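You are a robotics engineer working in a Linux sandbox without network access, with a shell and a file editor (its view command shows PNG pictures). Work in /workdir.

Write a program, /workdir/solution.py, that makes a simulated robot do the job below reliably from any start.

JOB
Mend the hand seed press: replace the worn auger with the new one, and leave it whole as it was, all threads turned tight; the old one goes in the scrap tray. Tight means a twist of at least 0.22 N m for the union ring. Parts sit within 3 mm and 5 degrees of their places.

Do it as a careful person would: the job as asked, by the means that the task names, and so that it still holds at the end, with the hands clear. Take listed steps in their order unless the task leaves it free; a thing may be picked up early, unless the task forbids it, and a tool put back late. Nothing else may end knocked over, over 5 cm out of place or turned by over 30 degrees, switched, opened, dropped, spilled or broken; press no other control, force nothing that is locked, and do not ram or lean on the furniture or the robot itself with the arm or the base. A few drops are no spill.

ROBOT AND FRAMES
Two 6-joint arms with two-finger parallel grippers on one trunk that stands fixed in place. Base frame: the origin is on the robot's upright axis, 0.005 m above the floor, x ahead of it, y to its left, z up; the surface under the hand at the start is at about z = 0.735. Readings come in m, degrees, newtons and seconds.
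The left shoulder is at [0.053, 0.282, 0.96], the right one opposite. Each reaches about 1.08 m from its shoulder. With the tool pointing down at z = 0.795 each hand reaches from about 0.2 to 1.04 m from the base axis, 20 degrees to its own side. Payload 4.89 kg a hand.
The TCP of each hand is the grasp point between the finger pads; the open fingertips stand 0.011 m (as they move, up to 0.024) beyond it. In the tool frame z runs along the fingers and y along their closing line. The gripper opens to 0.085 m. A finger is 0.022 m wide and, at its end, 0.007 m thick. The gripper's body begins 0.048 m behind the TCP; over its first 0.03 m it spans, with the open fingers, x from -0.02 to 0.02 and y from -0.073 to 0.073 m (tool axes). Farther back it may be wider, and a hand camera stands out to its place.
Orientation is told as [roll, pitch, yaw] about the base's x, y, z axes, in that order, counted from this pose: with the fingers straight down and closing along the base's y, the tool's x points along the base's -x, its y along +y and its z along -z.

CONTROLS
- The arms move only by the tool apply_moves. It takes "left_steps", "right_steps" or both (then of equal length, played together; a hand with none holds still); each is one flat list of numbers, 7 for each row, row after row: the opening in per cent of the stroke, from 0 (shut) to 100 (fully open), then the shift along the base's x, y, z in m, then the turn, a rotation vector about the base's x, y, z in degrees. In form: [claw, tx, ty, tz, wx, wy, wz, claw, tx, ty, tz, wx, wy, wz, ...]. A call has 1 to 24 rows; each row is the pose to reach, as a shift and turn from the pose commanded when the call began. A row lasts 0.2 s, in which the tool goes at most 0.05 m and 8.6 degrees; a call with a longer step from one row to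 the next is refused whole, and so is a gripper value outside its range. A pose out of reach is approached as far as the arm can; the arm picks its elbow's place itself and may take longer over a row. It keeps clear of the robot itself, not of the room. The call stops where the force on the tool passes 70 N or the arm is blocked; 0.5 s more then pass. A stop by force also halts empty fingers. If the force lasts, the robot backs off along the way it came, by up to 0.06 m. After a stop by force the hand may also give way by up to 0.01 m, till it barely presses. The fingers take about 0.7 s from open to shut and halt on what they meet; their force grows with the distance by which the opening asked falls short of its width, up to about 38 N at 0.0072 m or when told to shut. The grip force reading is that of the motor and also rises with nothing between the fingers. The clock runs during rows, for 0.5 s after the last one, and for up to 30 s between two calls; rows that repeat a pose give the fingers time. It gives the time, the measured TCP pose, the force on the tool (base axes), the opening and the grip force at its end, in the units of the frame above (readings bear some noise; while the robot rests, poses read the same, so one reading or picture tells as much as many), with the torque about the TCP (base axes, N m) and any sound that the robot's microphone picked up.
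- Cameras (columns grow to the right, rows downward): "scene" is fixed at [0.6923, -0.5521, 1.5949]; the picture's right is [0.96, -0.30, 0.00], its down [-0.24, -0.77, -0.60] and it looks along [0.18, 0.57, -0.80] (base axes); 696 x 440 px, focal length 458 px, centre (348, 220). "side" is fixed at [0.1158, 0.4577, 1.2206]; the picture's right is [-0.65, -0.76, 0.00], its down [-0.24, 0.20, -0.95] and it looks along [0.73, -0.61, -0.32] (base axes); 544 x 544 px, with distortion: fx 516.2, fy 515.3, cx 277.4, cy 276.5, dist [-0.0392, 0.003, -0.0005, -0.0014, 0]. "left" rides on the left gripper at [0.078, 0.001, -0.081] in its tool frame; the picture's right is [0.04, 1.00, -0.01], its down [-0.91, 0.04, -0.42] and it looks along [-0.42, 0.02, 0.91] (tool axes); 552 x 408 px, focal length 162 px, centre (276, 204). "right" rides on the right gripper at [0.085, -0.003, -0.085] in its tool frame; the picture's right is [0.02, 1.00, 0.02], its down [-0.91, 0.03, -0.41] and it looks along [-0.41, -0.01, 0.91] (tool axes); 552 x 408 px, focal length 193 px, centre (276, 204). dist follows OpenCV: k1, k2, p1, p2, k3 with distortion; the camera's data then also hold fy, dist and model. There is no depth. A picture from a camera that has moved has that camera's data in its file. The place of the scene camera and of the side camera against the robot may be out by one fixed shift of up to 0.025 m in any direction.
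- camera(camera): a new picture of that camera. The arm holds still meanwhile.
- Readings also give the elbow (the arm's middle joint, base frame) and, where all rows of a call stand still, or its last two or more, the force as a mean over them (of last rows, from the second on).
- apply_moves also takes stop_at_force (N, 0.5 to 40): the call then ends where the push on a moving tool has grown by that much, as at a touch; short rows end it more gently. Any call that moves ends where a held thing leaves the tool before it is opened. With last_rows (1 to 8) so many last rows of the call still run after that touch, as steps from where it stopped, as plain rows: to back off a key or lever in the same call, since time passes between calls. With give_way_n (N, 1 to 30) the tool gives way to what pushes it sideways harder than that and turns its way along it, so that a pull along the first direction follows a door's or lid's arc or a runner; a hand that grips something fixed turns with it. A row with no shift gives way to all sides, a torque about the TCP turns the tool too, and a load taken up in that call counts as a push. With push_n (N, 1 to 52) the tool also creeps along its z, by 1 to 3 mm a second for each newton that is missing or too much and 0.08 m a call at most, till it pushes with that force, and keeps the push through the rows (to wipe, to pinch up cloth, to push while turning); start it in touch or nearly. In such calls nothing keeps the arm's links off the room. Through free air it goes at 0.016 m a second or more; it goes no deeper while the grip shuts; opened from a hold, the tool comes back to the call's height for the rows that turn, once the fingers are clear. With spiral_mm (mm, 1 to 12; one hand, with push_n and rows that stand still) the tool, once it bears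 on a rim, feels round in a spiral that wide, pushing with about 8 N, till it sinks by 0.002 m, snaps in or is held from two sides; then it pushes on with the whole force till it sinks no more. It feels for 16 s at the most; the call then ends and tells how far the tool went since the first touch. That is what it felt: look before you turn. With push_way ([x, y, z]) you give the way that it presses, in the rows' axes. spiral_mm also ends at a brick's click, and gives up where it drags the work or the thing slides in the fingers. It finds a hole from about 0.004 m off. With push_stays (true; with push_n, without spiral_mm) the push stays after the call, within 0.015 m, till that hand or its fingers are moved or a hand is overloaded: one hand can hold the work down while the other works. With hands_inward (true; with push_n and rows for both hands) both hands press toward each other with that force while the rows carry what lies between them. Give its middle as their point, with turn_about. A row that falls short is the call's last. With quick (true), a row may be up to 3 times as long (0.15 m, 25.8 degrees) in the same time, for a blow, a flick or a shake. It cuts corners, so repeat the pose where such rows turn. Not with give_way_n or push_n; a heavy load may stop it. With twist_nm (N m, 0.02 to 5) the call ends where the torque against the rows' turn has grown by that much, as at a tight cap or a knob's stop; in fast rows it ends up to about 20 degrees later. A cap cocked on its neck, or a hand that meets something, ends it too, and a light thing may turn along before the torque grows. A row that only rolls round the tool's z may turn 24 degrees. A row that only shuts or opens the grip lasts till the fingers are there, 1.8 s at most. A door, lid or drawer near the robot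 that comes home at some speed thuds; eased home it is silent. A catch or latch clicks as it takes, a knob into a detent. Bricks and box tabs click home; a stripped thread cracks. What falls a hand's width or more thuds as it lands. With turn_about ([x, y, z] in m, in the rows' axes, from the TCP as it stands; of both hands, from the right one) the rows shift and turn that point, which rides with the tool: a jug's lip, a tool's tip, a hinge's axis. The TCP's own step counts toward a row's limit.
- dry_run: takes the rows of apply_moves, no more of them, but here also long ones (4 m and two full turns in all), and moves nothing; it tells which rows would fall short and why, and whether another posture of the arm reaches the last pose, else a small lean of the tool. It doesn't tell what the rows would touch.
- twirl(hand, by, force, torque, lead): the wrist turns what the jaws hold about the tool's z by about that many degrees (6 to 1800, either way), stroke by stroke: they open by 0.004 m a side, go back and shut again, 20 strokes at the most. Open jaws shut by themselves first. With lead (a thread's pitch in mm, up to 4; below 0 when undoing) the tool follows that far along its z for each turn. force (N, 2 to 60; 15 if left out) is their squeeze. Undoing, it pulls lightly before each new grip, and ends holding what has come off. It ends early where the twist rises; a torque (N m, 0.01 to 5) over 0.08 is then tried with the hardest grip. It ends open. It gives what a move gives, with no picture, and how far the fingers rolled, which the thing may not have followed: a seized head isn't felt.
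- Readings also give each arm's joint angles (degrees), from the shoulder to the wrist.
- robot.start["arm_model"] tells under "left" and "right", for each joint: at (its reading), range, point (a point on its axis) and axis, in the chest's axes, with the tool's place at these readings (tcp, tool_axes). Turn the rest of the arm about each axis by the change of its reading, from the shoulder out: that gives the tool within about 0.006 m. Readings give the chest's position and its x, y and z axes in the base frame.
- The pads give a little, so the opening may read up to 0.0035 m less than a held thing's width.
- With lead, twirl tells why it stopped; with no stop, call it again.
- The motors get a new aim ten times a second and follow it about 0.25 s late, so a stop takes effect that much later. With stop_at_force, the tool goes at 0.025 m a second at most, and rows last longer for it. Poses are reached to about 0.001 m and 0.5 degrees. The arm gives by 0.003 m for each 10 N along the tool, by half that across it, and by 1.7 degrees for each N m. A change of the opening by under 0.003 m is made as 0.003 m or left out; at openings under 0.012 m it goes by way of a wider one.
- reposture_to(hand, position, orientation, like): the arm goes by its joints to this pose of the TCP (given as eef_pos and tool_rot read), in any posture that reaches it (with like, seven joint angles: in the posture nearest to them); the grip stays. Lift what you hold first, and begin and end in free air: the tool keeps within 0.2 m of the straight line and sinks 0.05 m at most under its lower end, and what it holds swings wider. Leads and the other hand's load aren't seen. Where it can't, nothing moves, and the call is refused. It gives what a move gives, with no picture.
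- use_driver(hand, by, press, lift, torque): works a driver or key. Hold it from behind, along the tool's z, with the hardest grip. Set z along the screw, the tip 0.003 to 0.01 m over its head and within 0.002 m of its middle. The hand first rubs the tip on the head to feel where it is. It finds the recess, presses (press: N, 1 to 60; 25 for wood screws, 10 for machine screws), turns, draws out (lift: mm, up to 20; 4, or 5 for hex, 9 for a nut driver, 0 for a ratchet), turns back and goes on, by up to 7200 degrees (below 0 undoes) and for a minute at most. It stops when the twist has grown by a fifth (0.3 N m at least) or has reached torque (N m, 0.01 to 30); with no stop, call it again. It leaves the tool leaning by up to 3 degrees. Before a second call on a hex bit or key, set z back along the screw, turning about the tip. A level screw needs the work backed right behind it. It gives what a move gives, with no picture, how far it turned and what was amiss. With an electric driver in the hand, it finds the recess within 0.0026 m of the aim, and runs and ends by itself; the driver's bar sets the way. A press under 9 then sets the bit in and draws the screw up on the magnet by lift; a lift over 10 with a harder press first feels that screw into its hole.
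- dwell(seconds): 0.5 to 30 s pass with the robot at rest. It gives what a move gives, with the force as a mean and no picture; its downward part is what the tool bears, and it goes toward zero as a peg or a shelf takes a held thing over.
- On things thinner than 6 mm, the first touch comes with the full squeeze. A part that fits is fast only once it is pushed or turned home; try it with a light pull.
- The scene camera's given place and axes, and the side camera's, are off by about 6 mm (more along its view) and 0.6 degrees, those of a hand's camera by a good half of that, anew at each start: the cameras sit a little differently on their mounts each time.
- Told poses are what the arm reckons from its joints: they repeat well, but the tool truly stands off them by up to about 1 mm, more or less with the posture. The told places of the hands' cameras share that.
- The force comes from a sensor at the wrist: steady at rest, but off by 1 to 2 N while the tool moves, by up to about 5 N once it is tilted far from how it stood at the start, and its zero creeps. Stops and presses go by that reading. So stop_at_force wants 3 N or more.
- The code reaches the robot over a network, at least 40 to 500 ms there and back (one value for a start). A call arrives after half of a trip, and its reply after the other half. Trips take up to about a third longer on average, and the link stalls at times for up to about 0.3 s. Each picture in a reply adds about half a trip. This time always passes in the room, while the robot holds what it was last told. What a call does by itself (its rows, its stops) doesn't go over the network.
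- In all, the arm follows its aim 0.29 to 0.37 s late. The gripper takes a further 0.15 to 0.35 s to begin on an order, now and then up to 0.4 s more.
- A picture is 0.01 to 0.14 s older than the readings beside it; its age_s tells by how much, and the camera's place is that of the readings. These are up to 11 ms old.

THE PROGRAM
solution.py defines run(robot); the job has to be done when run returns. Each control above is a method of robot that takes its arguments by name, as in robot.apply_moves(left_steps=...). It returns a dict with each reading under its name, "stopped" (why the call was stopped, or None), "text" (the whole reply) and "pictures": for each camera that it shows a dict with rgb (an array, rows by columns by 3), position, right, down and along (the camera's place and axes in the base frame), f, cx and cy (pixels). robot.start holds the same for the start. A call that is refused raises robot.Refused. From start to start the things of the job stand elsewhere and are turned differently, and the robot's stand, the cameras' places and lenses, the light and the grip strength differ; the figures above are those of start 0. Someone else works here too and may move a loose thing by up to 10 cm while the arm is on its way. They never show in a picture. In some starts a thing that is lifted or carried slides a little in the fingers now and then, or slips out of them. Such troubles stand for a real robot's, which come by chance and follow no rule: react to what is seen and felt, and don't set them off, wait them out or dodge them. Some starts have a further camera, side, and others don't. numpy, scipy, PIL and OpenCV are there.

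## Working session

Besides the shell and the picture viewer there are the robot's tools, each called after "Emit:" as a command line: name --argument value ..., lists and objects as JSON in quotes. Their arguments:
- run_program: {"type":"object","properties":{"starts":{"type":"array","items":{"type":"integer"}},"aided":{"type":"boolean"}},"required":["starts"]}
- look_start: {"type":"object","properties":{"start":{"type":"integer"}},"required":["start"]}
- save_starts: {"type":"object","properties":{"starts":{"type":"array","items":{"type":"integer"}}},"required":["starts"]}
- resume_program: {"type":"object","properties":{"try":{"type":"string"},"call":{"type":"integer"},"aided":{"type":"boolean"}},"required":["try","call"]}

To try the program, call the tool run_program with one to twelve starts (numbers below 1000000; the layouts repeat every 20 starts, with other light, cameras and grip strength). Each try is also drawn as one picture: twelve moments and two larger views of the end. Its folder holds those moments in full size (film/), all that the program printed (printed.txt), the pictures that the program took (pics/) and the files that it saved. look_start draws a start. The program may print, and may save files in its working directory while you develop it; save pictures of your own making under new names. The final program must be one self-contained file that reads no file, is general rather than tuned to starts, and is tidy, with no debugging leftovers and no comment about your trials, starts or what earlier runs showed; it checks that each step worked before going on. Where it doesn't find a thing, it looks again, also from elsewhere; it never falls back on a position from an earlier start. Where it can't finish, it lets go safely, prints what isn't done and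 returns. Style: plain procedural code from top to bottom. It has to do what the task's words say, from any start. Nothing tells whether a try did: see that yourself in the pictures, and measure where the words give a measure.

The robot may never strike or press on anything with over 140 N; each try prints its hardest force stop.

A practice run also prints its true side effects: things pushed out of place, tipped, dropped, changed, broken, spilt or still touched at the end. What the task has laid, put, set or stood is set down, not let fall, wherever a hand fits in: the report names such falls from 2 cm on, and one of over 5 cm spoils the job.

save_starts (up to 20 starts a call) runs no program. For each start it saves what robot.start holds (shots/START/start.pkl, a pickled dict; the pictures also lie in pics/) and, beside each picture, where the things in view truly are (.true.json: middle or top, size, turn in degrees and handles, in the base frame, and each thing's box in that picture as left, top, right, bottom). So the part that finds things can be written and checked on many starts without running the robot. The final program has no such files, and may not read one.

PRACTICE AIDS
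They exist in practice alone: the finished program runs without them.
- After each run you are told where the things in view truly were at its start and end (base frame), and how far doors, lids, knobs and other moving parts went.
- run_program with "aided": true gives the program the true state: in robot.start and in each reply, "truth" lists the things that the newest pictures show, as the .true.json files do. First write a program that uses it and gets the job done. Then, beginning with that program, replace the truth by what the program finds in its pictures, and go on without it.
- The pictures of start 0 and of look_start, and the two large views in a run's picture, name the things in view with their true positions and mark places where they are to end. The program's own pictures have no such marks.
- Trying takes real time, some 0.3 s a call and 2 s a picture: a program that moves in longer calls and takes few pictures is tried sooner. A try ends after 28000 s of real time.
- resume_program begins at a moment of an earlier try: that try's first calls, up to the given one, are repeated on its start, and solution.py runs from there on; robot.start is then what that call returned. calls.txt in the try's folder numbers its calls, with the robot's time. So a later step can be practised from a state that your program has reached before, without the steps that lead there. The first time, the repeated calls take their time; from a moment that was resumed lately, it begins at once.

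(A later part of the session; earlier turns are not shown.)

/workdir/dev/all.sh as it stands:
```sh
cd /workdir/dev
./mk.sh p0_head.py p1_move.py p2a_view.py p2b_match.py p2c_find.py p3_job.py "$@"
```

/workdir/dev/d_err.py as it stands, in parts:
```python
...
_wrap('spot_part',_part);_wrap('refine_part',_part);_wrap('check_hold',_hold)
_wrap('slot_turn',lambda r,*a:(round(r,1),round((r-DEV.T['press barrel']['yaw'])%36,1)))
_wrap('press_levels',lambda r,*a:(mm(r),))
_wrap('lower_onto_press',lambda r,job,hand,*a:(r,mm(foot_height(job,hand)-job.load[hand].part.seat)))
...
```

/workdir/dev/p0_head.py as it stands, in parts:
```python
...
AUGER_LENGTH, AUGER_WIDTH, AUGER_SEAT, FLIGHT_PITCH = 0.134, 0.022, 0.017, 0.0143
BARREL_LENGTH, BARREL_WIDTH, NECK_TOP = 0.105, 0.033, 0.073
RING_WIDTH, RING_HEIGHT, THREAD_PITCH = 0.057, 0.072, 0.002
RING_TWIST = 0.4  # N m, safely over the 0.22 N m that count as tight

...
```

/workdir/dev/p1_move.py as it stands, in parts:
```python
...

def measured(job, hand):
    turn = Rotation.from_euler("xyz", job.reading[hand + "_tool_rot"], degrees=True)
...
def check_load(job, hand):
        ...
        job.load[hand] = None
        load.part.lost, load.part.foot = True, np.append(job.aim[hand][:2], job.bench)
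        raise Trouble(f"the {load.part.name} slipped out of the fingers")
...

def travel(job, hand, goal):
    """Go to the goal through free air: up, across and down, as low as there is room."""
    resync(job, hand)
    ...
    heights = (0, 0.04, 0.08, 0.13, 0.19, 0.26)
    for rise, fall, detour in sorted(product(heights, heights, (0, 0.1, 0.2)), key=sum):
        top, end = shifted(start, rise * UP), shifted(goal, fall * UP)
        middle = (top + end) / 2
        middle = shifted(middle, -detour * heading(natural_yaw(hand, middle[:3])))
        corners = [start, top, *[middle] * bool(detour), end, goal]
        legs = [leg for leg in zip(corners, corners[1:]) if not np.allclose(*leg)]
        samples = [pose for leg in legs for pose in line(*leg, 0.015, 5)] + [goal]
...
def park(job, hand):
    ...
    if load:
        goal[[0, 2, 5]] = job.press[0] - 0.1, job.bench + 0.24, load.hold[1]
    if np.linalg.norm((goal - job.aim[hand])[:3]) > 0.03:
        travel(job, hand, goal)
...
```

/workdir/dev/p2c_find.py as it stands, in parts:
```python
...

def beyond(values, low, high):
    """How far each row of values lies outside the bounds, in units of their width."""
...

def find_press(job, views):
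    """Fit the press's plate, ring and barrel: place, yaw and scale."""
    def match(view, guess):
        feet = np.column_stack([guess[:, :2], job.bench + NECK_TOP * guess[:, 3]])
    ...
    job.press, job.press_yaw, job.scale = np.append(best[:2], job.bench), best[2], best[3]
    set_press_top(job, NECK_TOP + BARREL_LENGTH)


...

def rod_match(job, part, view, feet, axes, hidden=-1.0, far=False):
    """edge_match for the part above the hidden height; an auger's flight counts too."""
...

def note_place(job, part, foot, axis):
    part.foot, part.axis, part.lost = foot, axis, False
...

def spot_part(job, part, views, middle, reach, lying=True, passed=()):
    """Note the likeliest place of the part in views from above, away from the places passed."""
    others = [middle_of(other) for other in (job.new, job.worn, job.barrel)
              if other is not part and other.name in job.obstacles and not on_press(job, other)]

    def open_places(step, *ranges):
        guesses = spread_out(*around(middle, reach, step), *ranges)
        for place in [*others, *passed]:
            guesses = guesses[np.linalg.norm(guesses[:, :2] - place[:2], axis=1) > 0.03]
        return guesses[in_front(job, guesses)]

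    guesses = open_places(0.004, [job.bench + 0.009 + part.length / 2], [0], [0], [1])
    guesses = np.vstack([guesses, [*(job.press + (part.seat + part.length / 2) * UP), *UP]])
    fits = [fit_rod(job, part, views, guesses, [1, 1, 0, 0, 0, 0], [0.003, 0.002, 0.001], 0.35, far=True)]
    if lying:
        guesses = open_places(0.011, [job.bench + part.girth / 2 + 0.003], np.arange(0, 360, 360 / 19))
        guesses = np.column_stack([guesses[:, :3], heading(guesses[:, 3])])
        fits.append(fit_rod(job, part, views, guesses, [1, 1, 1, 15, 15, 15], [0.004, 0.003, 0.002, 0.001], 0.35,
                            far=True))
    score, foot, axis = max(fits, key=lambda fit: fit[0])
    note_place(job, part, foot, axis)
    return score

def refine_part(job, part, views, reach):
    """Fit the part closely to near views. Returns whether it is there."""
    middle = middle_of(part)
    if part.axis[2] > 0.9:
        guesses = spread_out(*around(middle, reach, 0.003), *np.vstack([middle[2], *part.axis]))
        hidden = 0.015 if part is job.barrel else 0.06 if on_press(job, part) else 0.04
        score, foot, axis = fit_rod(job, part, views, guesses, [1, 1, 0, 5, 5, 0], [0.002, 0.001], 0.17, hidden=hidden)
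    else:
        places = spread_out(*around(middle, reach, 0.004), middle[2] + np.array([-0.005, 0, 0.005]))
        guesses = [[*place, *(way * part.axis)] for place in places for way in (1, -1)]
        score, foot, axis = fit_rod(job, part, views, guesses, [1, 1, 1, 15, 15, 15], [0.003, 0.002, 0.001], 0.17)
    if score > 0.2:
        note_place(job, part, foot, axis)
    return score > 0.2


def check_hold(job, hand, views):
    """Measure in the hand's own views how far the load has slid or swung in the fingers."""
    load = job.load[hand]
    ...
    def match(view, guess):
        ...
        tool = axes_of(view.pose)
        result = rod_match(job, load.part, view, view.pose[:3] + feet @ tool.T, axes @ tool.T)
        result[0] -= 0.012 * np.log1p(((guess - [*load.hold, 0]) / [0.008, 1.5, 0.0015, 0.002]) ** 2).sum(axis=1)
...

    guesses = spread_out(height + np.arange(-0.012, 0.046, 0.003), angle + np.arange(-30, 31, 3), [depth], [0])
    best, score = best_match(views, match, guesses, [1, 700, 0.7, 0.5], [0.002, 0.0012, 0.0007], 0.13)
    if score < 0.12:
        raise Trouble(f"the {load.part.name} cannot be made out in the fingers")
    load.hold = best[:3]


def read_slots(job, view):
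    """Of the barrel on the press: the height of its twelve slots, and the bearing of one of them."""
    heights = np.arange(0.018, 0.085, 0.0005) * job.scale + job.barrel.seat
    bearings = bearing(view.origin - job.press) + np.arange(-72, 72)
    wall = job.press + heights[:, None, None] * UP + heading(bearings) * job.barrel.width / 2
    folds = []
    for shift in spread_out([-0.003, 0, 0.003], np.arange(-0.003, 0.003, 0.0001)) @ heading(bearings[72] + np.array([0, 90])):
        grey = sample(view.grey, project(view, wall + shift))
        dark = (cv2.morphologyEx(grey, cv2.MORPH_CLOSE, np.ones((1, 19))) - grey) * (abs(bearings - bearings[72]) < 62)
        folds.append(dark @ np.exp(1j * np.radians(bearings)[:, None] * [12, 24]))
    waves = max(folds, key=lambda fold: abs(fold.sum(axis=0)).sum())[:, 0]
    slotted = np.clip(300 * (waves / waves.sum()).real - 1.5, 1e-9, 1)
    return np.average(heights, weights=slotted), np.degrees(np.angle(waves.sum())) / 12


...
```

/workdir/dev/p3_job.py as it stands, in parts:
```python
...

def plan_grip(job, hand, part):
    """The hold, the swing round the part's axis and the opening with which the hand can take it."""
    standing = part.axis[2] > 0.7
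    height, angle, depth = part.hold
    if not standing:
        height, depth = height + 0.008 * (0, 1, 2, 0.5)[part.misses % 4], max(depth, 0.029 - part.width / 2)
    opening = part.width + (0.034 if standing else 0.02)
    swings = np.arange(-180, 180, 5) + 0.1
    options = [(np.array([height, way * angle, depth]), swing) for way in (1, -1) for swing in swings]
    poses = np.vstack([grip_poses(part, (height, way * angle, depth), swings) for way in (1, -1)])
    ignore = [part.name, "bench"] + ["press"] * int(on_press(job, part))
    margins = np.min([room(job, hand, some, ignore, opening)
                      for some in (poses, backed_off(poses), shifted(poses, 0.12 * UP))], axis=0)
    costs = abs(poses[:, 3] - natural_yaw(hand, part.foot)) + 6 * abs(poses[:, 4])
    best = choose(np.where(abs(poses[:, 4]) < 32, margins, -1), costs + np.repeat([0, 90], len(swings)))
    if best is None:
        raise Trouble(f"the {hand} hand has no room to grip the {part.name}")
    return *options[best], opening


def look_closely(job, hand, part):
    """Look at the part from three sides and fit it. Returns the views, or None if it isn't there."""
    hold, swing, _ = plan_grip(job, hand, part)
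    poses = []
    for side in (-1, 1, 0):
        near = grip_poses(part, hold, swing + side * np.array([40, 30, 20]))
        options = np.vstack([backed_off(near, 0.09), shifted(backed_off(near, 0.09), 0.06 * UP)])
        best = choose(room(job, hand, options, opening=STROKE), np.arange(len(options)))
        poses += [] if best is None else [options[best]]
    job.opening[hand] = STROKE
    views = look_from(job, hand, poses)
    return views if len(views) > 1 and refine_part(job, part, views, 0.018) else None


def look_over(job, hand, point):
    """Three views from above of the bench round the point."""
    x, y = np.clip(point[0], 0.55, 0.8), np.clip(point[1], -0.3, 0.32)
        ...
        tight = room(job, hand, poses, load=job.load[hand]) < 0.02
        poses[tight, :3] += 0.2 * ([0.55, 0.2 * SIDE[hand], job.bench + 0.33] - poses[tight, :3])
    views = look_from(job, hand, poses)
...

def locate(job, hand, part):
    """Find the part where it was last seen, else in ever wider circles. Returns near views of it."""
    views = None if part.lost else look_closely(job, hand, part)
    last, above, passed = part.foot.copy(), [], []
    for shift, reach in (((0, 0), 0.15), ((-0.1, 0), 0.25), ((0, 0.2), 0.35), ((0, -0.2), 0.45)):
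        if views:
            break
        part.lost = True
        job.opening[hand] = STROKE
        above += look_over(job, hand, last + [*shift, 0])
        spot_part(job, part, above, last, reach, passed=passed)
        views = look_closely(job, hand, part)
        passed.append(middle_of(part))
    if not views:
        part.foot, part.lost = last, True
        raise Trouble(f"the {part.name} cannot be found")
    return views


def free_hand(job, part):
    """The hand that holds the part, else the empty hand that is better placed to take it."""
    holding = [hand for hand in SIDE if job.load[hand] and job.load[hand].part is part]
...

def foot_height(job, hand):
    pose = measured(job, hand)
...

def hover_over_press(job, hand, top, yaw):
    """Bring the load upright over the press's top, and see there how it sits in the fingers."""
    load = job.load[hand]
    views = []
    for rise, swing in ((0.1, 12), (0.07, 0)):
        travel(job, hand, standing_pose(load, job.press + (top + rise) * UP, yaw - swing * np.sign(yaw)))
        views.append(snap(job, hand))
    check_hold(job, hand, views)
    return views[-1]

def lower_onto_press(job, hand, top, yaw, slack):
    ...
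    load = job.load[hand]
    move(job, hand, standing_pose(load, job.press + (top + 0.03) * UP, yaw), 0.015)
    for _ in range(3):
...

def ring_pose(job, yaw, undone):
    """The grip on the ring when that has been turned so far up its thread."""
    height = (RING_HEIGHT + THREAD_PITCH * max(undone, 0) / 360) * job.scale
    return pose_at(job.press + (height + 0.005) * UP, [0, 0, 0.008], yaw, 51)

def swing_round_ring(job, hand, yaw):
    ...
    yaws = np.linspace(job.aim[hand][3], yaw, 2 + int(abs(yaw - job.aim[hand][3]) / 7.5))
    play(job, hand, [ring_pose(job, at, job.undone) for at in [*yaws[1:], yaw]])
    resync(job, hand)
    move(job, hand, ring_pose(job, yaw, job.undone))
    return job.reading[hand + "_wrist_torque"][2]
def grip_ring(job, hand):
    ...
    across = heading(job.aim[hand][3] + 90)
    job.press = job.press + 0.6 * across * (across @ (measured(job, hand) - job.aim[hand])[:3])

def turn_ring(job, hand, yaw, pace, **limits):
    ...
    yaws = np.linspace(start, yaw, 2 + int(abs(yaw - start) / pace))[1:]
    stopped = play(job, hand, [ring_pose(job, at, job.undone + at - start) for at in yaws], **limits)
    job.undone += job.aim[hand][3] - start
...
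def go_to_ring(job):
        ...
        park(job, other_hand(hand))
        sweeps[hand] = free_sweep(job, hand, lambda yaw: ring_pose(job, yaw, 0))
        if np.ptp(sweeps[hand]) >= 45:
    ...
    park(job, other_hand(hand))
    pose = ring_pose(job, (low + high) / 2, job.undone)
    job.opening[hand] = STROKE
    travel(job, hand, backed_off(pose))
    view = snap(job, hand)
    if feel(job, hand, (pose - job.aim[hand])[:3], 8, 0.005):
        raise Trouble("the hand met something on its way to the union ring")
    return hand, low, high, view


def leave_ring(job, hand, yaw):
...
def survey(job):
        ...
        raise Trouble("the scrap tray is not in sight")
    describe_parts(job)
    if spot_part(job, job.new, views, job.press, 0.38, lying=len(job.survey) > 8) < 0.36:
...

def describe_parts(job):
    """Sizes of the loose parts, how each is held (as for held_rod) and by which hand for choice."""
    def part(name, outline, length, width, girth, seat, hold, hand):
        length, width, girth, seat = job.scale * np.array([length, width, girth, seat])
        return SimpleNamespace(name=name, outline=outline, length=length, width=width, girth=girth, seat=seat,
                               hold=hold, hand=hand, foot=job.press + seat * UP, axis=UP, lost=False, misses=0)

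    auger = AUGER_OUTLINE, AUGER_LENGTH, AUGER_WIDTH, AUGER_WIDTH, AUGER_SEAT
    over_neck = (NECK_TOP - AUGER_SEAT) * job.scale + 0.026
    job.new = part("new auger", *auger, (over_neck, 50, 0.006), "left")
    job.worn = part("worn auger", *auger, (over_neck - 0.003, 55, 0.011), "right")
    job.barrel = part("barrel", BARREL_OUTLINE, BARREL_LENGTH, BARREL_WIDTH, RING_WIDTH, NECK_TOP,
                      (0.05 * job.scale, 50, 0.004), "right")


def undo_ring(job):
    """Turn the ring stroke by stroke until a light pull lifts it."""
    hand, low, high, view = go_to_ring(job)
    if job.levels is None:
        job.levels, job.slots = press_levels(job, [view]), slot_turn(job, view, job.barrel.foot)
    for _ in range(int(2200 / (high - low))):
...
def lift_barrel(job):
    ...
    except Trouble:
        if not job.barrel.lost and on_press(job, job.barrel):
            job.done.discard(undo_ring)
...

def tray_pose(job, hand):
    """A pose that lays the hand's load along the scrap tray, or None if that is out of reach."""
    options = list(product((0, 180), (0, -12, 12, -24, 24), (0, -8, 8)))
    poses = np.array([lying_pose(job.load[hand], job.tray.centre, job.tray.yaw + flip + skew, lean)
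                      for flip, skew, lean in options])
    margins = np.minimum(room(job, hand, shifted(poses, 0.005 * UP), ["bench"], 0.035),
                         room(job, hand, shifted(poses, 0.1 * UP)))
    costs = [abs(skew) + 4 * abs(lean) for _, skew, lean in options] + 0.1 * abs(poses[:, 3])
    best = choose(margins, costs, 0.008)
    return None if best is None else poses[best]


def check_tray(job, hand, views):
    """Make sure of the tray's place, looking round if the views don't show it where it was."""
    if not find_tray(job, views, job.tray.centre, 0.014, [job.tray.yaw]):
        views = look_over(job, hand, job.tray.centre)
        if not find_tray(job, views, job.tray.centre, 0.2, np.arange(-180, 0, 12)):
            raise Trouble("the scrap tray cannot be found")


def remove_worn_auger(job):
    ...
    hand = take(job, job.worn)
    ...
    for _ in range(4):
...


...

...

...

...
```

View /workdir/dev/a.png

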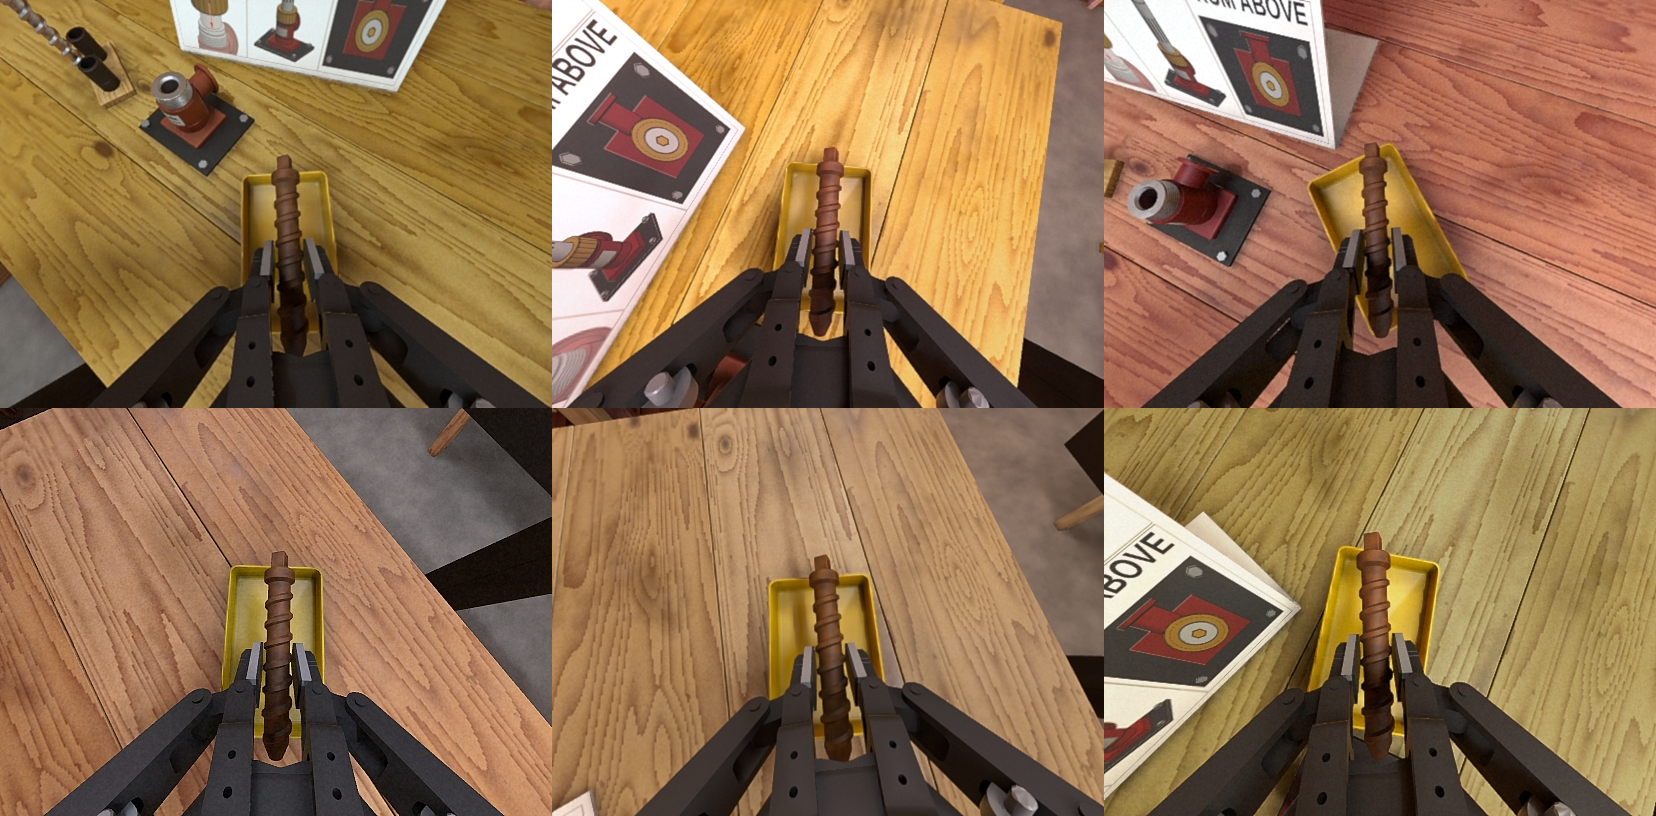

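```bash
cd /workdir/dev; cat > ed.py <<'E'
def edit(path,*pairs):
    s=open(path).read()
    for a,b in zip(pairs[::2],pairs[1::2]):
        assert s.count(a)==1,(s.count(a),a);s=s.replace(a,b)
    open(path,'w').write(s)
def setfn(path,name,text):
    import re
    s=open(path).read();a=s.index('\ndef '+name+'(')+1
    m=re.search(r'\n\n+(?=def |# -----|[A-Z_]+ = )',s[a:]);b=a+m.start() if m else len(s.rstrip())
    s=s[:a]+text.strip('\n')+s[b:] if text else s[:a].rstrip('\n')+s[b:]
    open(path,'w').write(s)
E
python - <<'E'
from ed import *
edit('p0_head.py','''BARREL_LENGTH, BARREL_WIDTH, NECK_TOP = 0.105, 0.033, 0.073''','''BARREL_LENGTH, BARREL_WIDTH, NECK_TOP, SLOT_HEIGHT = 0.105, 0.033, 0.073, 0.1186''')
edit('p1_move.py','''def measured(job''','''def hold_at(pose, part):
    """How a hand at this pose holds the part: height, angle and depth as for held_rod."""
    foot, axis = (part.foot - pose[:3]) @ axes_of(pose), part.axis @ axes_of(pose)
    height = -foot[0] / axis[0]
    return np.array([height, np.degrees(np.arctan2(-axis[0], -axis[2])), foot[2] + height * axis[2]])


def measured(job''',
'''load.part.lost, load.part.foot = True, np.append(job.aim[hand][:2], job.bench)''','''load.part.lost_at = job.aim[hand][:3]''',
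'''    for rise, fall, detour in sorted(product(heights, heights, (0, 0.1, 0.2)), key=sum):
        top, end = shifted(start, rise * UP), shifted(goal, fall * UP)
        middle = (top + end) / 2
        middle = shifted(middle, -detour * heading(natural_yaw(hand, middle[:3])))
        corners = [start, top, *[middle] * bool(detour), end, goal]
''','''    for rise, fall, detour in sorted(product(heights, heights, (0, 0.1, 0.2, 0.3)), key=sum):
        ends = np.array([shifted(start, rise * UP), shifted(goal, fall * UP)])
        corners = [start, ends[0], *drawn_in(job, hand, ends, 3 * detour), ends[1], goal]
''',
'''def travel(job, hand, goal):
    """Go to the goal through free air: up, across and down, as low as there is room."""''','''def drawn_in(job, hand, poses, share):
    """The poses moved this share of the way to where the hand has ample room and reach."""
    return shifted(poses, share * ([0.52, 0.22 * SIDE[hand], job.bench + 0.3] - poses[:, :3]))


def travel(job, hand, goal):
    """Go to the goal through free air: up, across and down, as directly as there is room."""''',
'''        goal[[0, 2, 5]] = job.press[0] - 0.1, job.bench + 0.24, load.hold[1]
''','''        goal[:3] = job.press[0] - 0.1, max(goal[1], job.press[1] - 0.6), job.bench + 0.24
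        goal[5] = load.hold[1]
''')
F='p2c_find.py'
setfn(F,'fit_rod','''
def fit_rod(job, part, views, guesses, freedom, blurs, hidden=-1.0, avoid=None):
    """Fit the part, upright or level for choice, from guesses of its middle and axis.

    The views are near ones, or else far ones with a list of points where the part is not.
    Returns the score, the foot and the axis.
    """
    far = avoid is not None

    def match(view, guess):
        axes = unit(guess[:, 3:])
        result = rod_match(job, part, view, guess[:, :3] - axes * part.length / 2, axes, hidden, far)
        result[0] -= 0.008 * np.log1p(4000 * axes[:, 2] ** 2 * (1 - axes[:, 2] ** 2))
        result[0] -= sum(np.linalg.norm(guess[:, :3] - point, axis=1) < 0.018 for point in avoid or [])
        return result

    best, score = best_match(views, match, guesses, freedom, blurs, 0.35 if far else 0.17)
    return score, best[:3] - unit(best[3:]) * part.length / 2, unit(best[3:])
''')
setfn(F,'note_place','''
def points_along(part):
    return list(np.linspace(part.foot, part.foot + part.axis * part.length, 7))


def in_tray(job, part):
    ends = np.array([part.foot, part.foot + part.axis * part.length]) - job.tray.centre
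    within = abs(ends @ heading(job.tray.yaw + np.array([0, 90])).T) < job.tray.size[:2] / 2
    return within.all() and ends[:, 2].max() < 0.026


def note_place(job, part, foot, axis):
    part.foot, part.axis = foot, axis
    capsule = foot, foot + axis * part.length, part.girth / 2 + 0.006
    job.obstacles[part.name] = [] if on_press(job, part) else [capsule]
''')
setfn(F,'spot_part','''
def spot_part(job, part, views, middle, reach, lying=True, passed=()):
    """Note the likeliest place of the part in views from above, off the points passed. Returns its score."""
    avoid = [*passed, *(point for other in (job.new, job.worn, job.barrel)
                        if other is not part and other.name in job.obstacles for point in points_along(other))]

    def open_places(step, *ranges):
        guesses = spread_out(*around(middle, reach, step), *ranges)
        return guesses[in_front(job, guesses)]

    guesses = open_places(0.004, [job.bench + part.stand + part.length / 2], [0], [0], [1])
    guesses = np.vstack([guesses, [*(job.press + (part.seat + part.length / 2) * UP), *UP]])
    fits = [fit_rod(job, part, views, guesses, [1, 1, 0, 0, 0, 0], [0.003, 0.002, 0.001], avoid=avoid)]
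    if lying:
        guesses = open_places(0.011, [job.bench + part.girth / 2 + 0.003], np.arange(0, 360, 360 / 19))
        guesses = np.column_stack([guesses[:, :3], heading(guesses[:, 3])])
        fits.append(fit_rod(job, part, views, guesses, ANY_POSE, [0.004, 0.003, 0.002, 0.001], avoid=avoid))
    score, foot, axis = max(fits, key=lambda fit: fit[0])
    note_place(job, part, foot, axis)
    return score
''')
setfn(F,'refine_part','''
def refine_part(job, part, views, reach):
    """Fit the part closely to near views. Returns whether all of them show it."""
    middle = middle_of(part)
    if part.axis[2] > 0.9:
        guesses = spread_out(*around(middle, reach, 0.003), *np.vstack([middle[2], *part.axis]))
        hidden = 0.015 if part is job.barrel else 0.06 if on_press(job, part) else 0.04
        score, foot, axis = fit_rod(job, part, views, guesses, [1, 1, 0, 5, 5, 0], [0.002, 0.001], hidden)
    else:
        places = spread_out(*around(middle, reach, 0.004), middle[2] + np.array([-0.005, 0, 0.005]))
        guesses, hidden = [[*place, *(way * part.axis)] for place in places for way in (1, -1)], -1
        score, foot, axis = fit_rod(job, part, views, guesses, ANY_POSE, [0.003, 0.002, 0.001])
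    weakest = min(rod_match(job, part, view, foot[None], axis[None], hidden, False)[0, 0] for view in views)
    found = score > 0.2 and weakest > 0.13
    if found:
        note_place(job, part, foot, axis)
    return found
''')
edit(F,'def rod_match(job, part, view, feet, axes, hidden=-1.0, far=False):','def rod_match(job, part, view, feet, axes, hidden, far):',
'feet @ tool.T, axes @ tool.T)','feet @ tool.T, axes @ tool.T, -1, False)',
'''    guesses = spread_out(height + np.arange(-0.012, 0.046, 0.003), angle + np.arange(-30, 31, 3), [depth], [0])
''','''    heights = np.arange(height - 0.018, load.part.length + 0.015, 0.003)
    guesses = spread_out(heights, angle + np.arange(-30, 31, 3), [depth], [0])
''',
'''    load.hold = best[:3]
''','''    load.hold = np.where(abs(best[:3] - load.hold) > [0.0025, 2, 0.003], best[:3], load.hold)
''',
'''def beyond(''','''ANY_POSE = [1, 1, 1, 15, 15, 15]  # best_match's freedom for a rod's middle and axis


def beyond(''')
setfn(F,'read_slots','''
def read_slots(job, view):
    """Of the barrel on the press: how far it stands too high, and the bearing of one of its twelve slots."""
    heights = (SLOT_HEIGHT + np.arange(-0.027, 0.04, 0.0005)) * job.scale
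    facing, angles = bearing(view.origin - job.press), np.arange(-72, 73)
    wall = job.press + heights[:, None, None] * UP + heading(facing + angles) * job.barrel.width / 2
    pattern = np.exp(1j * np.outer(np.radians(facing + angles), [12, 24])) * (abs(angles) < 62)[:, None]
    shifts = spread_out([-0.003, 0, 0.003], np.arange(-0.003, 0.003, 0.0001)) @ heading([facing, facing + 90])
    greys = [sample(view.grey, project(view, wall + shift)) for shift in shifts]
    fits = [cv2.morphologyEx(grey, cv2.MORPH_BLACKHAT, np.ones((1, 19))) @ pattern for grey in greys]
    waves = max(fits, key=lambda fit: abs(fit.sum(axis=0)).sum())[:, 0]
    slotted = np.clip(300 * (waves / waves.sum()).real - 1.5, 1e-9, 1)
    return np.average(heights, weights=slotted) - SLOT_HEIGHT * job.scale, np.degrees(np.angle(waves.sum())) / 12
''')
setfn(F,'rise_of','''
def ring_rise(job, view):
    """How far the union ring stands above its place in a closed press."""
    outline, home = BARREL_OUTLINE[BARREL_OUTLINE[:, 0, 0] < 0.01], job.press + job.barrel.seat * UP

    def match(view, feet):
        result = edge_match(view, on_rods(view, feet, UP, job.scale, outline))
        result[0] -= 20 * np.linalg.norm((feet - home)[:, :2], axis=1)
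        return result

    guesses = home + np.outer(np.arange(-0.003, 0.014, 0.001), UP)
    return best_match([view], match, guesses, [0.5, 0.5, 1], [0.0015, 0.0007], 0.17)[0][2] - home[2]
''')
J='p3_job.py'
setfn(J,'plan_grip','''
def plan_grip(job, hand, part):
    """The hold, the swing round the part's axis and the opening to take it with; None if there is no room."""
    standing = part.axis[2] > 0.7
    height, angle, depth = part.hold
    if not standing:
        height, depth = height + 0.008 * (0, 1, 2, 0.5)[part.misses % 4], max(depth, 0.029 - part.width / 2)
    opening = part.width + (0.034 if standing else 0.02)
    swings = np.arange(-179.9, 180, 5)
    if part is job.barrel and on_press(job, part):
        swings = job.slots + np.arange(-180, 180, 30)  # with the pads square on two slots it doesn't roll
    options = [(np.array([height, way * angle, depth]), swing) for way in (1, -1) for swing in swings]
    poses = np.vstack([grip_poses(part, (height, way * angle, depth), swings) for way in (1, -1)])
    ignore = [part.name, "bench"] + ["press"] * int(on_press(job, part))
    margins = np.min([room(job, hand, some, ignore, opening)
                      for some in (poses, backed_off(poses), shifted(poses, 0.12 * UP))], axis=0)
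    costs = abs(poses[:, 3] - natural_yaw(hand, part.foot)) + 6 * abs(poses[:, 4])
    best = choose(np.where(abs(poses[:, 4]) < 32, margins, -1), costs + np.repeat([0, 90], len(swings)))
    return None if best is None else (*options[best], opening)
''')
setfn(J,'look_closely','''
def look_closely(job, hand, part):
    """Look at the part from three sides and fit it. Returns the views, or None if they don't show it."""
    grip = plan_grip(job, hand, part)
    if grip is None:
        return None
    poses = []
    for side in (-1, 1, 0):
        near = backed_off(grip_poses(part, grip[0], grip[1] + side * np.array([40, 30, 20])), 0.09)
        options = np.vstack([near, shifted(near, 0.06 * UP)])
        best = choose(room(job, hand, options, opening=STROKE), np.arange(len(options)))
        poses += [] if best is None else [options[best]]
    job.opening[hand] = STROKE
    views = look_from(job, hand, poses)
    return views if len(views) > 1 and refine_part(job, part, views, 0.018) else None
''')
edit(J,'''poses[tight, :3] += 0.2 * ([0.55, 0.2 * SIDE[hand], job.bench + 0.33] - poses[tight, :3])''','''poses[tight] = drawn_in(job, hand, poses[tight], 0.2)''')
setfn(J,'locate','''
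def locate(job, hand, part):
    """Find the part where it was last seen, else in ever wider circles. Returns near views of it."""
    views = None if part.misses % 2 else look_closely(job, hand, part)
    last, above, passed = (part.foot, part.axis), [], []
    middle = middle_of(part) if part.lost_at is None else part.lost_at
    for shift, reach in (((0, 0), 0.15), ((-0.1, 0), 0.25), ((0, 0.2), 0.35), ((0, -0.2), 0.45)):
        if views:
            break
        part.lost_at, job.opening[hand] = middle, STROKE
        above += look_over(job, hand, middle + [*shift, 0])
        spot_part(job, part, above, middle, reach, passed=passed)
        views = look_closely(job, hand, part)
        passed += points_along(part)
    if not views:
        note_place(job, part, *last)
        part.misses += 1
        raise Trouble(f"the {hand} hand cannot find the {part.name} within its reach")
    part.lost_at = None
    return views
''')
setfn(J,'take','''
def grip(job, hand, part, views):
    """Shut the fingers on the part that the views show. Returns what was amiss, or None."""
    plan = plan_grip(job, hand, part)
    if plan is None:
        return "is out of reach"
    hold, swing, opening = plan
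    pose = grip_poses(part, hold, [swing])[0]
    travel(job, hand, backed_off(pose))
    set_jaws(job, hand, opening)
    if feel(job, hand, (pose - job.aim[hand])[:3], 6, 0.005):
        move(job, hand, backed_off(job.aim[hand], 0.001))
        if part.axis[2] > 0.7 or hold_at(job.aim[hand], part)[2] > 0.024:
            return "has something in its way"
    elif part.axis[2] > 0.7:
        if not refine_part(job, part, views + 2 * [snap(job, hand)], 0.003):
            return "has been moved"
        move(job, hand, grip_poses(part, hold, [swing])[0])
    set_jaws(job, hand, 0)
    return "is not between the fingers" if abs(gap_of(job, hand) - part.width) > 0.004 else None


def take(job, part):
    """Have the part in a hand, lifted clear of where it was. Returns the hand."""
    hand = free_hand(job, part)
    if job.load[hand]:
        return hand
    amiss = grip(job, hand, part, locate(job, hand, part))
    if amiss:
        part.misses += 1
        raise Trouble(f"the {part.name} {amiss}")
    start = job.aim[hand]
    job.load[hand] = SimpleNamespace(part=part, hold=hold_at(measured(job, hand), part), yaw=start[3])
    if on_press(job, part):
        job.axis[hand] = np.append(load_foot(job, hand)[:2], job.bench)
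    if feel(job, hand, 0.09 * (part.axis if part.axis[2] > 0.7 else UP), 18, 0.005):
        if job.aim[hand][2] < start[2] + 0.08:
            feel(job, hand, (start - job.aim[hand])[:3], 25)
            job.load[hand] = None
            raise Trouble(f"the {part.name} is stuck")
    move(job, hand, shifted(job.aim[hand], (0.08 if part is job.barrel else 0.04) * UP), 0.015)
    del job.obstacles[part.name]
    part.misses = 0
    check_hold(job, hand, [snap(job, hand)])
    return hand
''')
setfn(J,'foot_height','''
def load_foot(job, hand):
    pose = measured(job, hand)
    return pose[:3] + axes_of(pose) @ held_rod(*job.load[hand].hold)[0]


def foot_height(job, hand):
    return load_foot(job, hand)[2] - job.bench


def press_pose(job, hand, height, yaw):
    """The pose in which the load stands on the press's axis with its foot at this height."""
    return standing_pose(job.load[hand], job.axis[hand] + height * UP, yaw)
''')
setfn(J,'hover_over_press','''
def hover_over_press(job, hand, top, yaw):
    """Bring the load upright over the press's top, and see there how it sits in the fingers."""
    views = []
    for rise, swing in ((0.08, 12), (0.06, 0)):
        travel(job, hand, press_pose(job, hand, top + rise, yaw - swing * np.sign(yaw)))
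        views.append(snap(job, hand))
    check_hold(job, hand, views)
''')
edit(J,'''    move(job, hand, standing_pose(load, job.press + (top + 0.03) * UP, yaw), 0.015)''','''    move(job, hand, press_pose(job, hand, top + 0.03, yaw), 0.015)''',
'def ring_pose(job, yaw, undone):','def ring_pose(job, hand, yaw, undone):',
'pose_at(job.press + (height + 0.005)','pose_at(job.axis[hand] + (height + 0.005)',
'[ring_pose(job, at, job.undone) for','[ring_pose(job, hand, at, job.undone) for',
'ring_pose(job, yaw, job.undone))','ring_pose(job, hand, yaw, job.undone))',
'job.press = job.press + 0.6','job.axis[hand] = job.axis[hand] + 0.6',
'[ring_pose(job, at, job.undone + at','[ring_pose(job, hand, at, job.undone + at',
'ring_pose(job, yaw, 0)','ring_pose(job, hand, yaw, 0)',
'ring_pose(job, (low','ring_pose(job, hand, (low',
'''    find_press(job, views)
    find_leaflet(job, views)
    if not find_tray(job, views, job.press, 0.42, np.arange(-180, 0, 12)):''','''    find_press(job, views)
    find_leaflet(job, views)
    if not find_tray(job, views):''',
'''    if job.levels is None:
        job.levels, job.slots = press_levels(job, [view]), slot_turn(job, view, job.barrel.foot)''','''    if job.slots is None:
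        job.slots = read_slots(job, view)[1]''',
'if not job.barrel.lost and on_press(job, job.barrel):','if job.barrel.lost_at is None and job.obstacles.get("barrel") == []:',
'leaflet=None, levels=None,','leaflet=None, tray=None, slots=None,')
edit(F,'''    set_press_top(job, NECK_TOP + BARREL_LENGTH)
''','''    job.axis = dict.fromkeys(SIDE, job.press)  # as each hand finds it: the arms differ a little
    set_press_top(job, NECK_TOP + BARREL_LENGTH)
''')
setfn(J,'describe_parts','''
def describe_parts(job):
    """Sizes of the loose parts, how each is held (as for held_rod) and by which hand for choice."""
    def part(name, outline, sizes, hold, hand):
        length, width, girth, seat, stand = job.scale * np.array(sizes)
        made = SimpleNamespace(name=name, outline=outline, length=length, width=width, girth=girth, seat=seat,
                               stand=stand, hold=hold, hand=hand, lost_at=None, misses=0)
        note_place(job, made, job.press + seat * UP, UP)
        return made

    auger = AUGER_LENGTH, AUGER_WIDTH, AUGER_WIDTH, AUGER_SEAT, HOLDER_BOARD
    over_neck = (NECK_TOP - AUGER_SEAT) * job.scale + 0.026
    job.new = part("new auger", AUGER_OUTLINE, auger, (over_neck, 50, 0.006), "left")
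    job.worn = part("worn auger", AUGER_OUTLINE, auger, (over_neck - 0.003, 55, 0.011), "right")
    job.barrel = part("barrel", BARREL_OUTLINE, (BARREL_LENGTH, BARREL_WIDTH, RING_WIDTH, NECK_TOP, 0),
                      (0.05 * job.scale, 50, 0.004), "right")
''')
edit('p0_head.py','RING_TWIST =','HOLDER_BOARD = 0.01\nRING_TWIST =')
setfn(J,'check_tray','''
def check_tray(job, hand, views):
    """Make sure of the tray's place, looking round if the views don't show it."""
    if not find_tray(job, views) and not find_tray(job, look_over(job, hand, job.tray.centre)):
        raise Trouble("the scrap tray cannot be found")
''')
setfn(J,'tray_pose','''
def tray_pose(job, hand):
    """A pose that lays the hand's load along the scrap tray, or None if that is out of reach."""
    options = list(product((0, 180), (0, -12, 12, -24, 24), (0, -8, 8)))
    poses = np.array([lying_pose(job.load[hand], job.tray.centre, job.tray.yaw + flip + skew, lean)
                      for flip, skew, lean in options])
    margins = np.minimum(room(job, hand, shifted(poses, 0.005 * UP), ["bench"], 0.035),
                         room(job, hand, shifted(poses, 0.1 * UP)))
    costs = [abs(skew) + 4 * abs(lean) for _, skew, lean in options] + 0.3 * abs(poses[:, 3] - job.aim[hand][3])
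    best = choose(margins, costs, 0.008)
    return None if best is None else poses[best]
''')
setfn(J,'remove_worn_auger','''
def remove_worn_auger(job):
    """Take the worn auger and lay it in the scrap tray, or aside if this hand can't reach that."""
    hand = take(job, job.worn)
    if fit_new_auger not in job.done:
        set_press_top(job, NECK_TOP)
    for _ in range(4):
        pose, centre, hold = tray_pose(job, hand), job.tray.centre, job.load[hand].hold
        if pose is None:
            return set_aside(job, hand)
        above = shifted(pose, 0.1 * UP)
        beside = shifted(above, 0.06 * UP - 0.1 * heading(natural_yaw(hand, centre)))
        views = look_from(job, hand, [beside])
        travel(job, hand, above)
        views.append(snap(job, hand))
        check_hold(job, hand, views)
        check_tray(job, hand, views)
        if np.linalg.norm(job.tray.centre - centre) < 0.012 and all(abs(job.load[hand].hold - hold) < [0.008, 3, 1]):
            return set_down(job, hand, pose)
    raise Trouble("the worn auger cannot be brought over the scrap tray")
''')
setfn(J,'fit_new_auger','''
def fit_new_auger(job):
    """Stand the new auger in the press and turn it under a push until its square tang drops home."""
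    hand = take(job, job.new)
    set_press_top(job, NECK_TOP)
    seat, top = job.new.seat, NECK_TOP * job.scale

    def turned(angles):
        return [press_pose(job, hand, foot_height(job, hand), job.aim[hand][3] + angle) for angle in angles]

    low, high = free_sweep(job, hand, lambda yaw: press_pose(job, hand, seat, yaw))
    hover_over_press(job, hand, top, low)
    if not lower_onto_press(job, hand, top, low, 0.02):
        raise Trouble("the new auger does not go into the press")
    home = max(seat + 0.0045, min(seat + 0.009, foot_height(job, hand) - 0.006))
    while foot_height(job, hand) > home and job.aim[hand][3] < high - 12:
        if play(job, hand, turned(range(2, 17, 2)), push_n=7, push_way=[0, 0, -1]):
            break
    feel(job, hand, -0.012 * UP, 8)
    seated = foot_height(job, hand) < home
    if seated:
        # The tang has six degrees of play to either side: run it to one end and back to the middle.
        play(job, hand, turned([-3, -6, -9, -12, -15, -15, -15, -12, -10, -8.5, -8.5]))
    release(job, hand)
    set_press_top(job, AUGER_SEAT + AUGER_LENGTH + 0.011 * (not seated))
    if not seated:
        raise Trouble("the new auger's tang has not dropped into its socket")
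''')
setfn(J,'refit_barrel','''
def square_barrel(job, hand):
    """Turn the barrel on the press until its slots are as they were. Returns how far it stands too high."""
    height, yaw = foot_height(job, hand), job.aim[hand][3]
    for _ in range(3):
        set_jaws(job, hand, job.barrel.width + 0.03)
        rise, slots = read_slots(job, snap(job, hand))
        error = wrap(12 * (slots - job.slots)) / 12
        if abs(error) < 3 or rise > SEAT_SLACK:
            break
        move(job, hand, press_pose(job, hand, height, yaw + error))
        set_jaws(job, hand, 0)
        move(job, hand, press_pose(job, hand, height, yaw), turn=3, twist_nm=0.4)
    return rise


def refit_barrel(job):
    """Lower the barrel over the auger, turned as it was."""
    hand = take(job, job.barrel)
    top = (AUGER_SEAT + AUGER_LENGTH) * job.scale
    set_press_top(job, AUGER_SEAT + AUGER_LENGTH)
    yaws = job.slots + np.arange(-150, 180, 30)
    poses = [press_pose(job, hand, job.barrel.seat, yaw) for yaw in yaws]
    best = choose(room(job, hand, poses, ["press"]), abs(yaws - job.load[hand].yaw))
    if best is None:
        raise Trouble("there is no room to put the barrel back")
    hover_over_press(job, hand, top, yaws[best])
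    if not lower_onto_press(job, hand, top, yaws[best], 0.004):
        raise Trouble("the barrel does not go down over the auger")
    rise = square_barrel(job, hand)
    release(job, hand)
    set_press_top(job, NECK_TOP + BARREL_LENGTH)
    if rise > SEAT_SLACK:
        job.done -= {lift_barrel, fit_new_auger}
        raise Trouble("the barrel does not sit down on the press")
''')
edit('p0_head.py','RING_TWIST =','SEAT_SLACK = 0.0022  # how much too high a part may seem to sit\nRING_TWIST =')
edit(J,'''    raised = press_levels(job, [snap(job, hand)]) - job.levels
    if not tight or raised.max() > 0.0022:
        job.undone = min(free_at, max(0, raised[0]) / THREAD_PITCH * 360)
        job.done -= {undo_ring, lift_barrel, refit_barrel, *[fit_new_auger] * int(raised[1] > 0.0022)}
''','''    view = snap(job, hand)
    ring, barrel = ring_rise(job, view), read_slots(job, view)[0]
    if not tight or max(ring, barrel) > SEAT_SLACK:
        job.undone = np.clip(ring / THREAD_PITCH * 360, 0, free_at)
        job.done -= {undo_ring, lift_barrel, refit_barrel}
''',
'''        ends = np.array([job.worn.foot, job.worn.foot + job.worn.axis * job.worn.length]) - job.tray.centre
        inside = abs(ends @ heading(job.tray.yaw + np.array([0, 90])).T) < job.tray.size / 2
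        if inside.all() and ends[:, 2].max() < 0.026:
''','''        if in_tray(job, job.worn):
''')
setfn(J,'find_lost_parts','''
def find_lost_parts(job):
    """See where whatever slipped from the fingers has come to rest, before a hand can run into it."""
    for part in (job.barrel, job.worn, job.new):
        if part and part.lost_at is not None:
            locate(job, free_hand(job, part), part)
            if on_press(job, part):
                set_press_top(job, (part.seat + part.length) / job.scale + 0.01)
            if on_press(job, part) and part is job.barrel:
                job.done.discard(lift_barrel)
''')
edit('d_err.py','''_wrap('slot_turn',lambda r,*a:(round(r,1),round((r-DEV.T['press barrel']['yaw'])%36,1)))
_wrap('press_levels',''','''_wrap('read_slots',lambda r,*a:(mm(r[0]),round(r[1],1),round((r[1]-DEV.T['press barrel']['yaw'])%30-15,1),DEV.T['press barrel']['yaw']-DEV.__dict__.setdefault('yaw0',DEV.T['press barrel']['yaw'])))
_wrap('ring_rise',''')
E
sh all.sh d_log.py d_err.py; python -c "import ast;ast.parse(open('../solution.py').read())"; grep -n "\.lost\b\|job.levels\|job.press *=" ../solution.py
```

```text
1449 ../solution.py
```

Emit:
run_program --starts '[8,14]' --aided true

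```text
start 8: the program ran to its end; ended at 1588 s after 667 calls; force stops 0; side effects: none; picture: runs/017_start8/film.png
truly, at the start (base frame, m): new auger middle [0.791, 0.159, 0.819], turned -87.0 degrees; press barrel middle [0.786, 0.027, 0.863], turned -83.0 degrees; union ring middle [0.786, 0.027, 0.814], turned -83.0 degrees; scrap top [0.825, -0.177, 0.75], turned -125.0 degrees
truly, at the end (base frame, m): new auger middle [0.786, 0.028, 0.825], turned -83.0 degrees; press barrel middle [0.787, 0.027, 0.863], turned -83.0 degrees; union ring middle [0.786, 0.027, 0.814], turned -21.0 degrees; worn auger middle [0.826, -0.177, 0.761], turned -10.0 degrees; scrap top [0.825, -0.177, 0.75], turned -125.0 degrees
Trouble: the worn auger is out of reach
Trouble: the right hand cannot find the worn auger within its reach
Trouble: the left hand cannot find the worn auger within its reach
Trouble: the right hand cannot find the worn auger within its reach
Trouble: the right hand cannot find the worn auger within its reach
Trouble: the left hand cannot find the worn auger within its reach
Not done: leave the worn auger in the scrap tray

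start 14: the program ran to its end; ended at 734 s after 314 calls; force stops 0; side effects: none; picture: runs/017_start14/film.png
truly, at the start (base frame, m): new auger middle [0.763, 0.336, 0.808], turned 3.0 degrees; press barrel middle [0.804, 0.154, 0.852], turned -87.0 degrees; union ring middle [0.804, 0.154, 0.803], turned -87.0 degrees; scrap top [0.883, -0.08, 0.74], turned -127.0 degrees; auger holder middle [0.751, 0.369, 0.757], turned -70.0 degrees
truly, at the end (base frame, m): new auger middle [0.804, 0.154, 0.814], turned 3.0 degrees; press barrel middle [0.804, 0.154, 0.852], turned -87.0 degrees; union ring middle [0.804, 0.154, 0.803], turned -2.0 degrees; worn auger middle [0.883, -0.079, 0.75], turned 119.0 degrees; scrap top [0.883, -0.08, 0.74], turned -127.0 degrees; auger holder middle [0.751, 0.369, 0.757], turned -70.0 degrees
   INHAND CHANGED 460.6 press barrel [-3.  -0.3  5.3] tilt 0 yaw -87.0 tool [ 0.7982  0.1525  0.8532 17.2949 -0.2587 49.7007] gap 0.0612
The press is mended.
```

```bash
cd /workdir/runs; grep -v '^[0-9]' 017_start8/log.txt | head -48 | cut -c1-110; grep -A16 -m1 "check_hold.*barrel" <(tac 017_start14/log.txt | sed '/check_hold.*barrel/q' | tac) | cut -c1-165
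```

```text
# find_press [0.6] [-0.4  1.3] s 0.001 z 1.1
# find_leaflet [0.68] [ 0.9997  0.0408 14.1002  0.4013 29.774 ]
# find_tray [0.61] True [-1.   2.2  1.1] 0.3
# spot_part [0.54] new auger [-5.2 -3.3 -0. ] tilt 0.0/0
# free_sweep [] right [-32.  78.]
# read_slots [] 0.0 -8.1 -0.1 0.0
# refine_part [0.36] barrel [0.1 0.4 1.3] tilt 0.2/0
# refine_part [0.42] barrel [0.6 0.5 1.3] tilt 0.0/0
   INHAND first 237.8 press barrel [-0.4 -1.1  3.4] tilt 0 yaw -83.0 tool [ 0.784   0.027   0.9539 21.8763  0.
# check_hold [0.44] barrel hold [ 0.3 -0.2 -0.2] err [0.5 1.3 1. ] 0
# refine_part [0.54] worn auger [-0.5  1.1  0.5] tilt 0.2/0
# refine_part [0.49] worn auger [-0.3  1.1  0.5] tilt 0.2/0
   INHAND first 269.8 worn auger [22.4 -0.3 28.3] tilt 0 yaw -80.0 tool [  0.7775   0.0308   0.9346 -19.8817  
# check_hold [0.34] worn auger hold [12.7  0.   0.2] err [-0.8  0.3  2.4] 0
# check_hold [0.39] worn auger hold [12.7  0.   0.2] err [2.5 0.3 0.7] 90
# find_tray [0.51] True [-1.8  2.5  1.1] 0.3
# refine_part [0.33] new auger [-0.5 -0.2 -0. ] tilt 0.2/0
# refine_part [0.34] new auger [-0.6  1.2 -0. ] tilt 0.3/0
   INHAND first 318.1 new auger [34.9  0.1 36.6] tilt 1 yaw -86.0 tool [  0.7863   0.1611   0.9282 -10.1305  -
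# check_hold [0.43] new auger hold [28.8  0.2 -0.7] err [-1.5  0.4  2.2] 1
# free_sweep [] left [-74.  36.]
# check_hold [0.45] new auger hold [28.8  0.2 -0.7] err [-0.7 -0.5  1.9] 1
# lower_onto_press [] True 10.6
# check_hold [0.42] barrel hold [ 0.3 -0.2 -0.2] err [0.7 0.9 1.4] 0
# lower_onto_press [] True -0.0
# read_slots [] 0.0 -9.0 -1.0 0.0
# free_sweep [] right [-32.  78.]
# wind_up_ring [] True 53
# ring_rise [0.49] 0.4
# read_slots [] 0.1 -8.5 -0.5 0.0
# spot_part [0.28 0.6 ] worn auger [ 0.4  1.1 -2.2] tilt 89.9/90
# spot_part [0.32 0.46] worn auger [-45.7 126.2 -14.8] tilt 89.9/90
# spot_part [0.24 0.38] worn auger [-56.7 140.6 -10.9] tilt 90.0/90
# refine_part [0.23] worn auger [-35.9 143.7 -10.4] tilt 89.6/90
# find_tray [0.31] False
# find_tray [0.56] True [-0.8  2.   1.1] 0.4
# spot_part [0.28 0.66] worn auger [ 0.8  2.2 -1.4] tilt 90.2/90
# spot_part [0.26 0.45] worn auger [-46.5 125.8 -13.1] tilt 90.3/90
# spot_part [0.26 0.37] worn auger [-68.2 311.8  -4.4] tilt 90.2/90
# refine_part [0.12] worn auger [-68.2 311.8  -4.4] tilt 90.2/90
# spot_part [0.24 0.37] worn auger [-56.8 140.5 -10.9] tilt 90.1/90
# refine_part [0.24] worn auger [-36.  143.5 -10.1] tilt 89.6/90
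Trouble: the worn auger is out of reach
# spot_part [0.28 0.67] worn auger [ 1.4  1.1 -3.2] tilt 90.4/90
# spot_part [0.25 0.45] worn auger [-46.8 125.7 -11.6] tilt 90.3/90
# spot_part [0.26 0.37] worn auger [-40.1 268.1 -12. ] tilt 90.2/90
# spot_part [0.25 0.34] worn auger [-112.5  196.5  -15.8] tilt 90.3/90
# refine_part [0.07] worn auger [-112.5  196.5  -15.8] tilt 90.3/90
# check_hold [0.43] barrel hold [-2.5 -0.2  3.8] err [2.6 0.4 0. ] 0
189 449.5 r refit_barrel/lower_onto_press [0.7972, 0.1523, 0.9543] [-0.3, -49.8, 17.6] F [0.7, 0.0, -3.3] M [0.04, 0.11, 0.04] g 0.0299 30.8
190 455.2 r refit_barrel/lower_onto_press/feel [0.798, 0.1524, 0.8839] [-0.3, -49.8, 17.6] F [0.5, -0.1, -4.3] M [0.1, -0.05, 0.03] g 0.0299 30.5
191 458.7 r refit_barrel/lower_onto_press/feel [0.7982, 0.1525, 0.8532] [-0.3, -49.7, 17.6] F [1.7, 0.3, -1.3] M [0.06, 0.1, 0.04] g 0.0297 30.5 stopped in row 14 (r
# lower_onto_press [] True 1.2
192 460.6 r refit_barrel/square_barrel/set_jaws [0.7982, 0.1525, 0.8532] [-0.4, -49.7, 17.6] F [1.3, 0.1, 0.8] M [0.03, 0.15, 0.03] g 0.0612 0.0
   INHAND CHANGED 460.6 press barrel [-3.  -0.3  5.3] tilt 0 yaw -87.0 tool [ 0.7982  0.1525  0.8532 17.2949 -0.2587 49.7007] gap 0.0612
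193 460.6 PIC 31 square_barrel right
# read_slots [] 0.3 -12.0 0.0 0.0
194 462.4 r refit_barrel/release/set_jaws [0.7982, 0.1525, 0.8532] [-0.4, -49.7, 17.6] F [1.0, 0.2, 0.6] M [0.03, 0.1, 0.03] g 0.0612 0.0
195 464.7 r refit_barrel/release [0.7399, 0.1341, 0.9048] [-0.4, -49.7, 17.6] F [0.7, 0.4, 0.1] M [0.03, 0.04, -0.01] g 0.0612 0.1
# free_sweep [] right [-25.  85.]
196 466.4 r tighten_ring/go_to_ring/travel [0.7439, 0.1195, 0.8693] [-0.1, -51.1, 30.3] F [1.0, 0.2, 0.3] M [0.05, 0.07, 0.04] g 0.0851 0.0
197 466.4 PIC 32 go_to_ring right
198 471.3 r tighten_ring/go_to_ring/feel [0.797, 0.1513, 0.819] [-0.1, -51.1, 30.2] F [0.5, -0.6, 0.2] M [0.12, 0.02, 0.1] g 0.0851 0.2
199 473.1 r tighten_ring/swing_round_ring/set_jaws [0.797, 0.1513, 0.8189] [-0.1, -51.1, 30.2] F [0.2, -0.3, 0.1] M [0.1, -0.03, 0.05] g 0.0713 0.0
200 475.8 r tighten_ring/swing_round_ring [0.8028, 0.1482, 0.8196] [0.0, -50.9, 85.4] F [0.7, 1.3, 0.3] M [-0.08, 0.03, 0.08] g 0.0713 0.2
```

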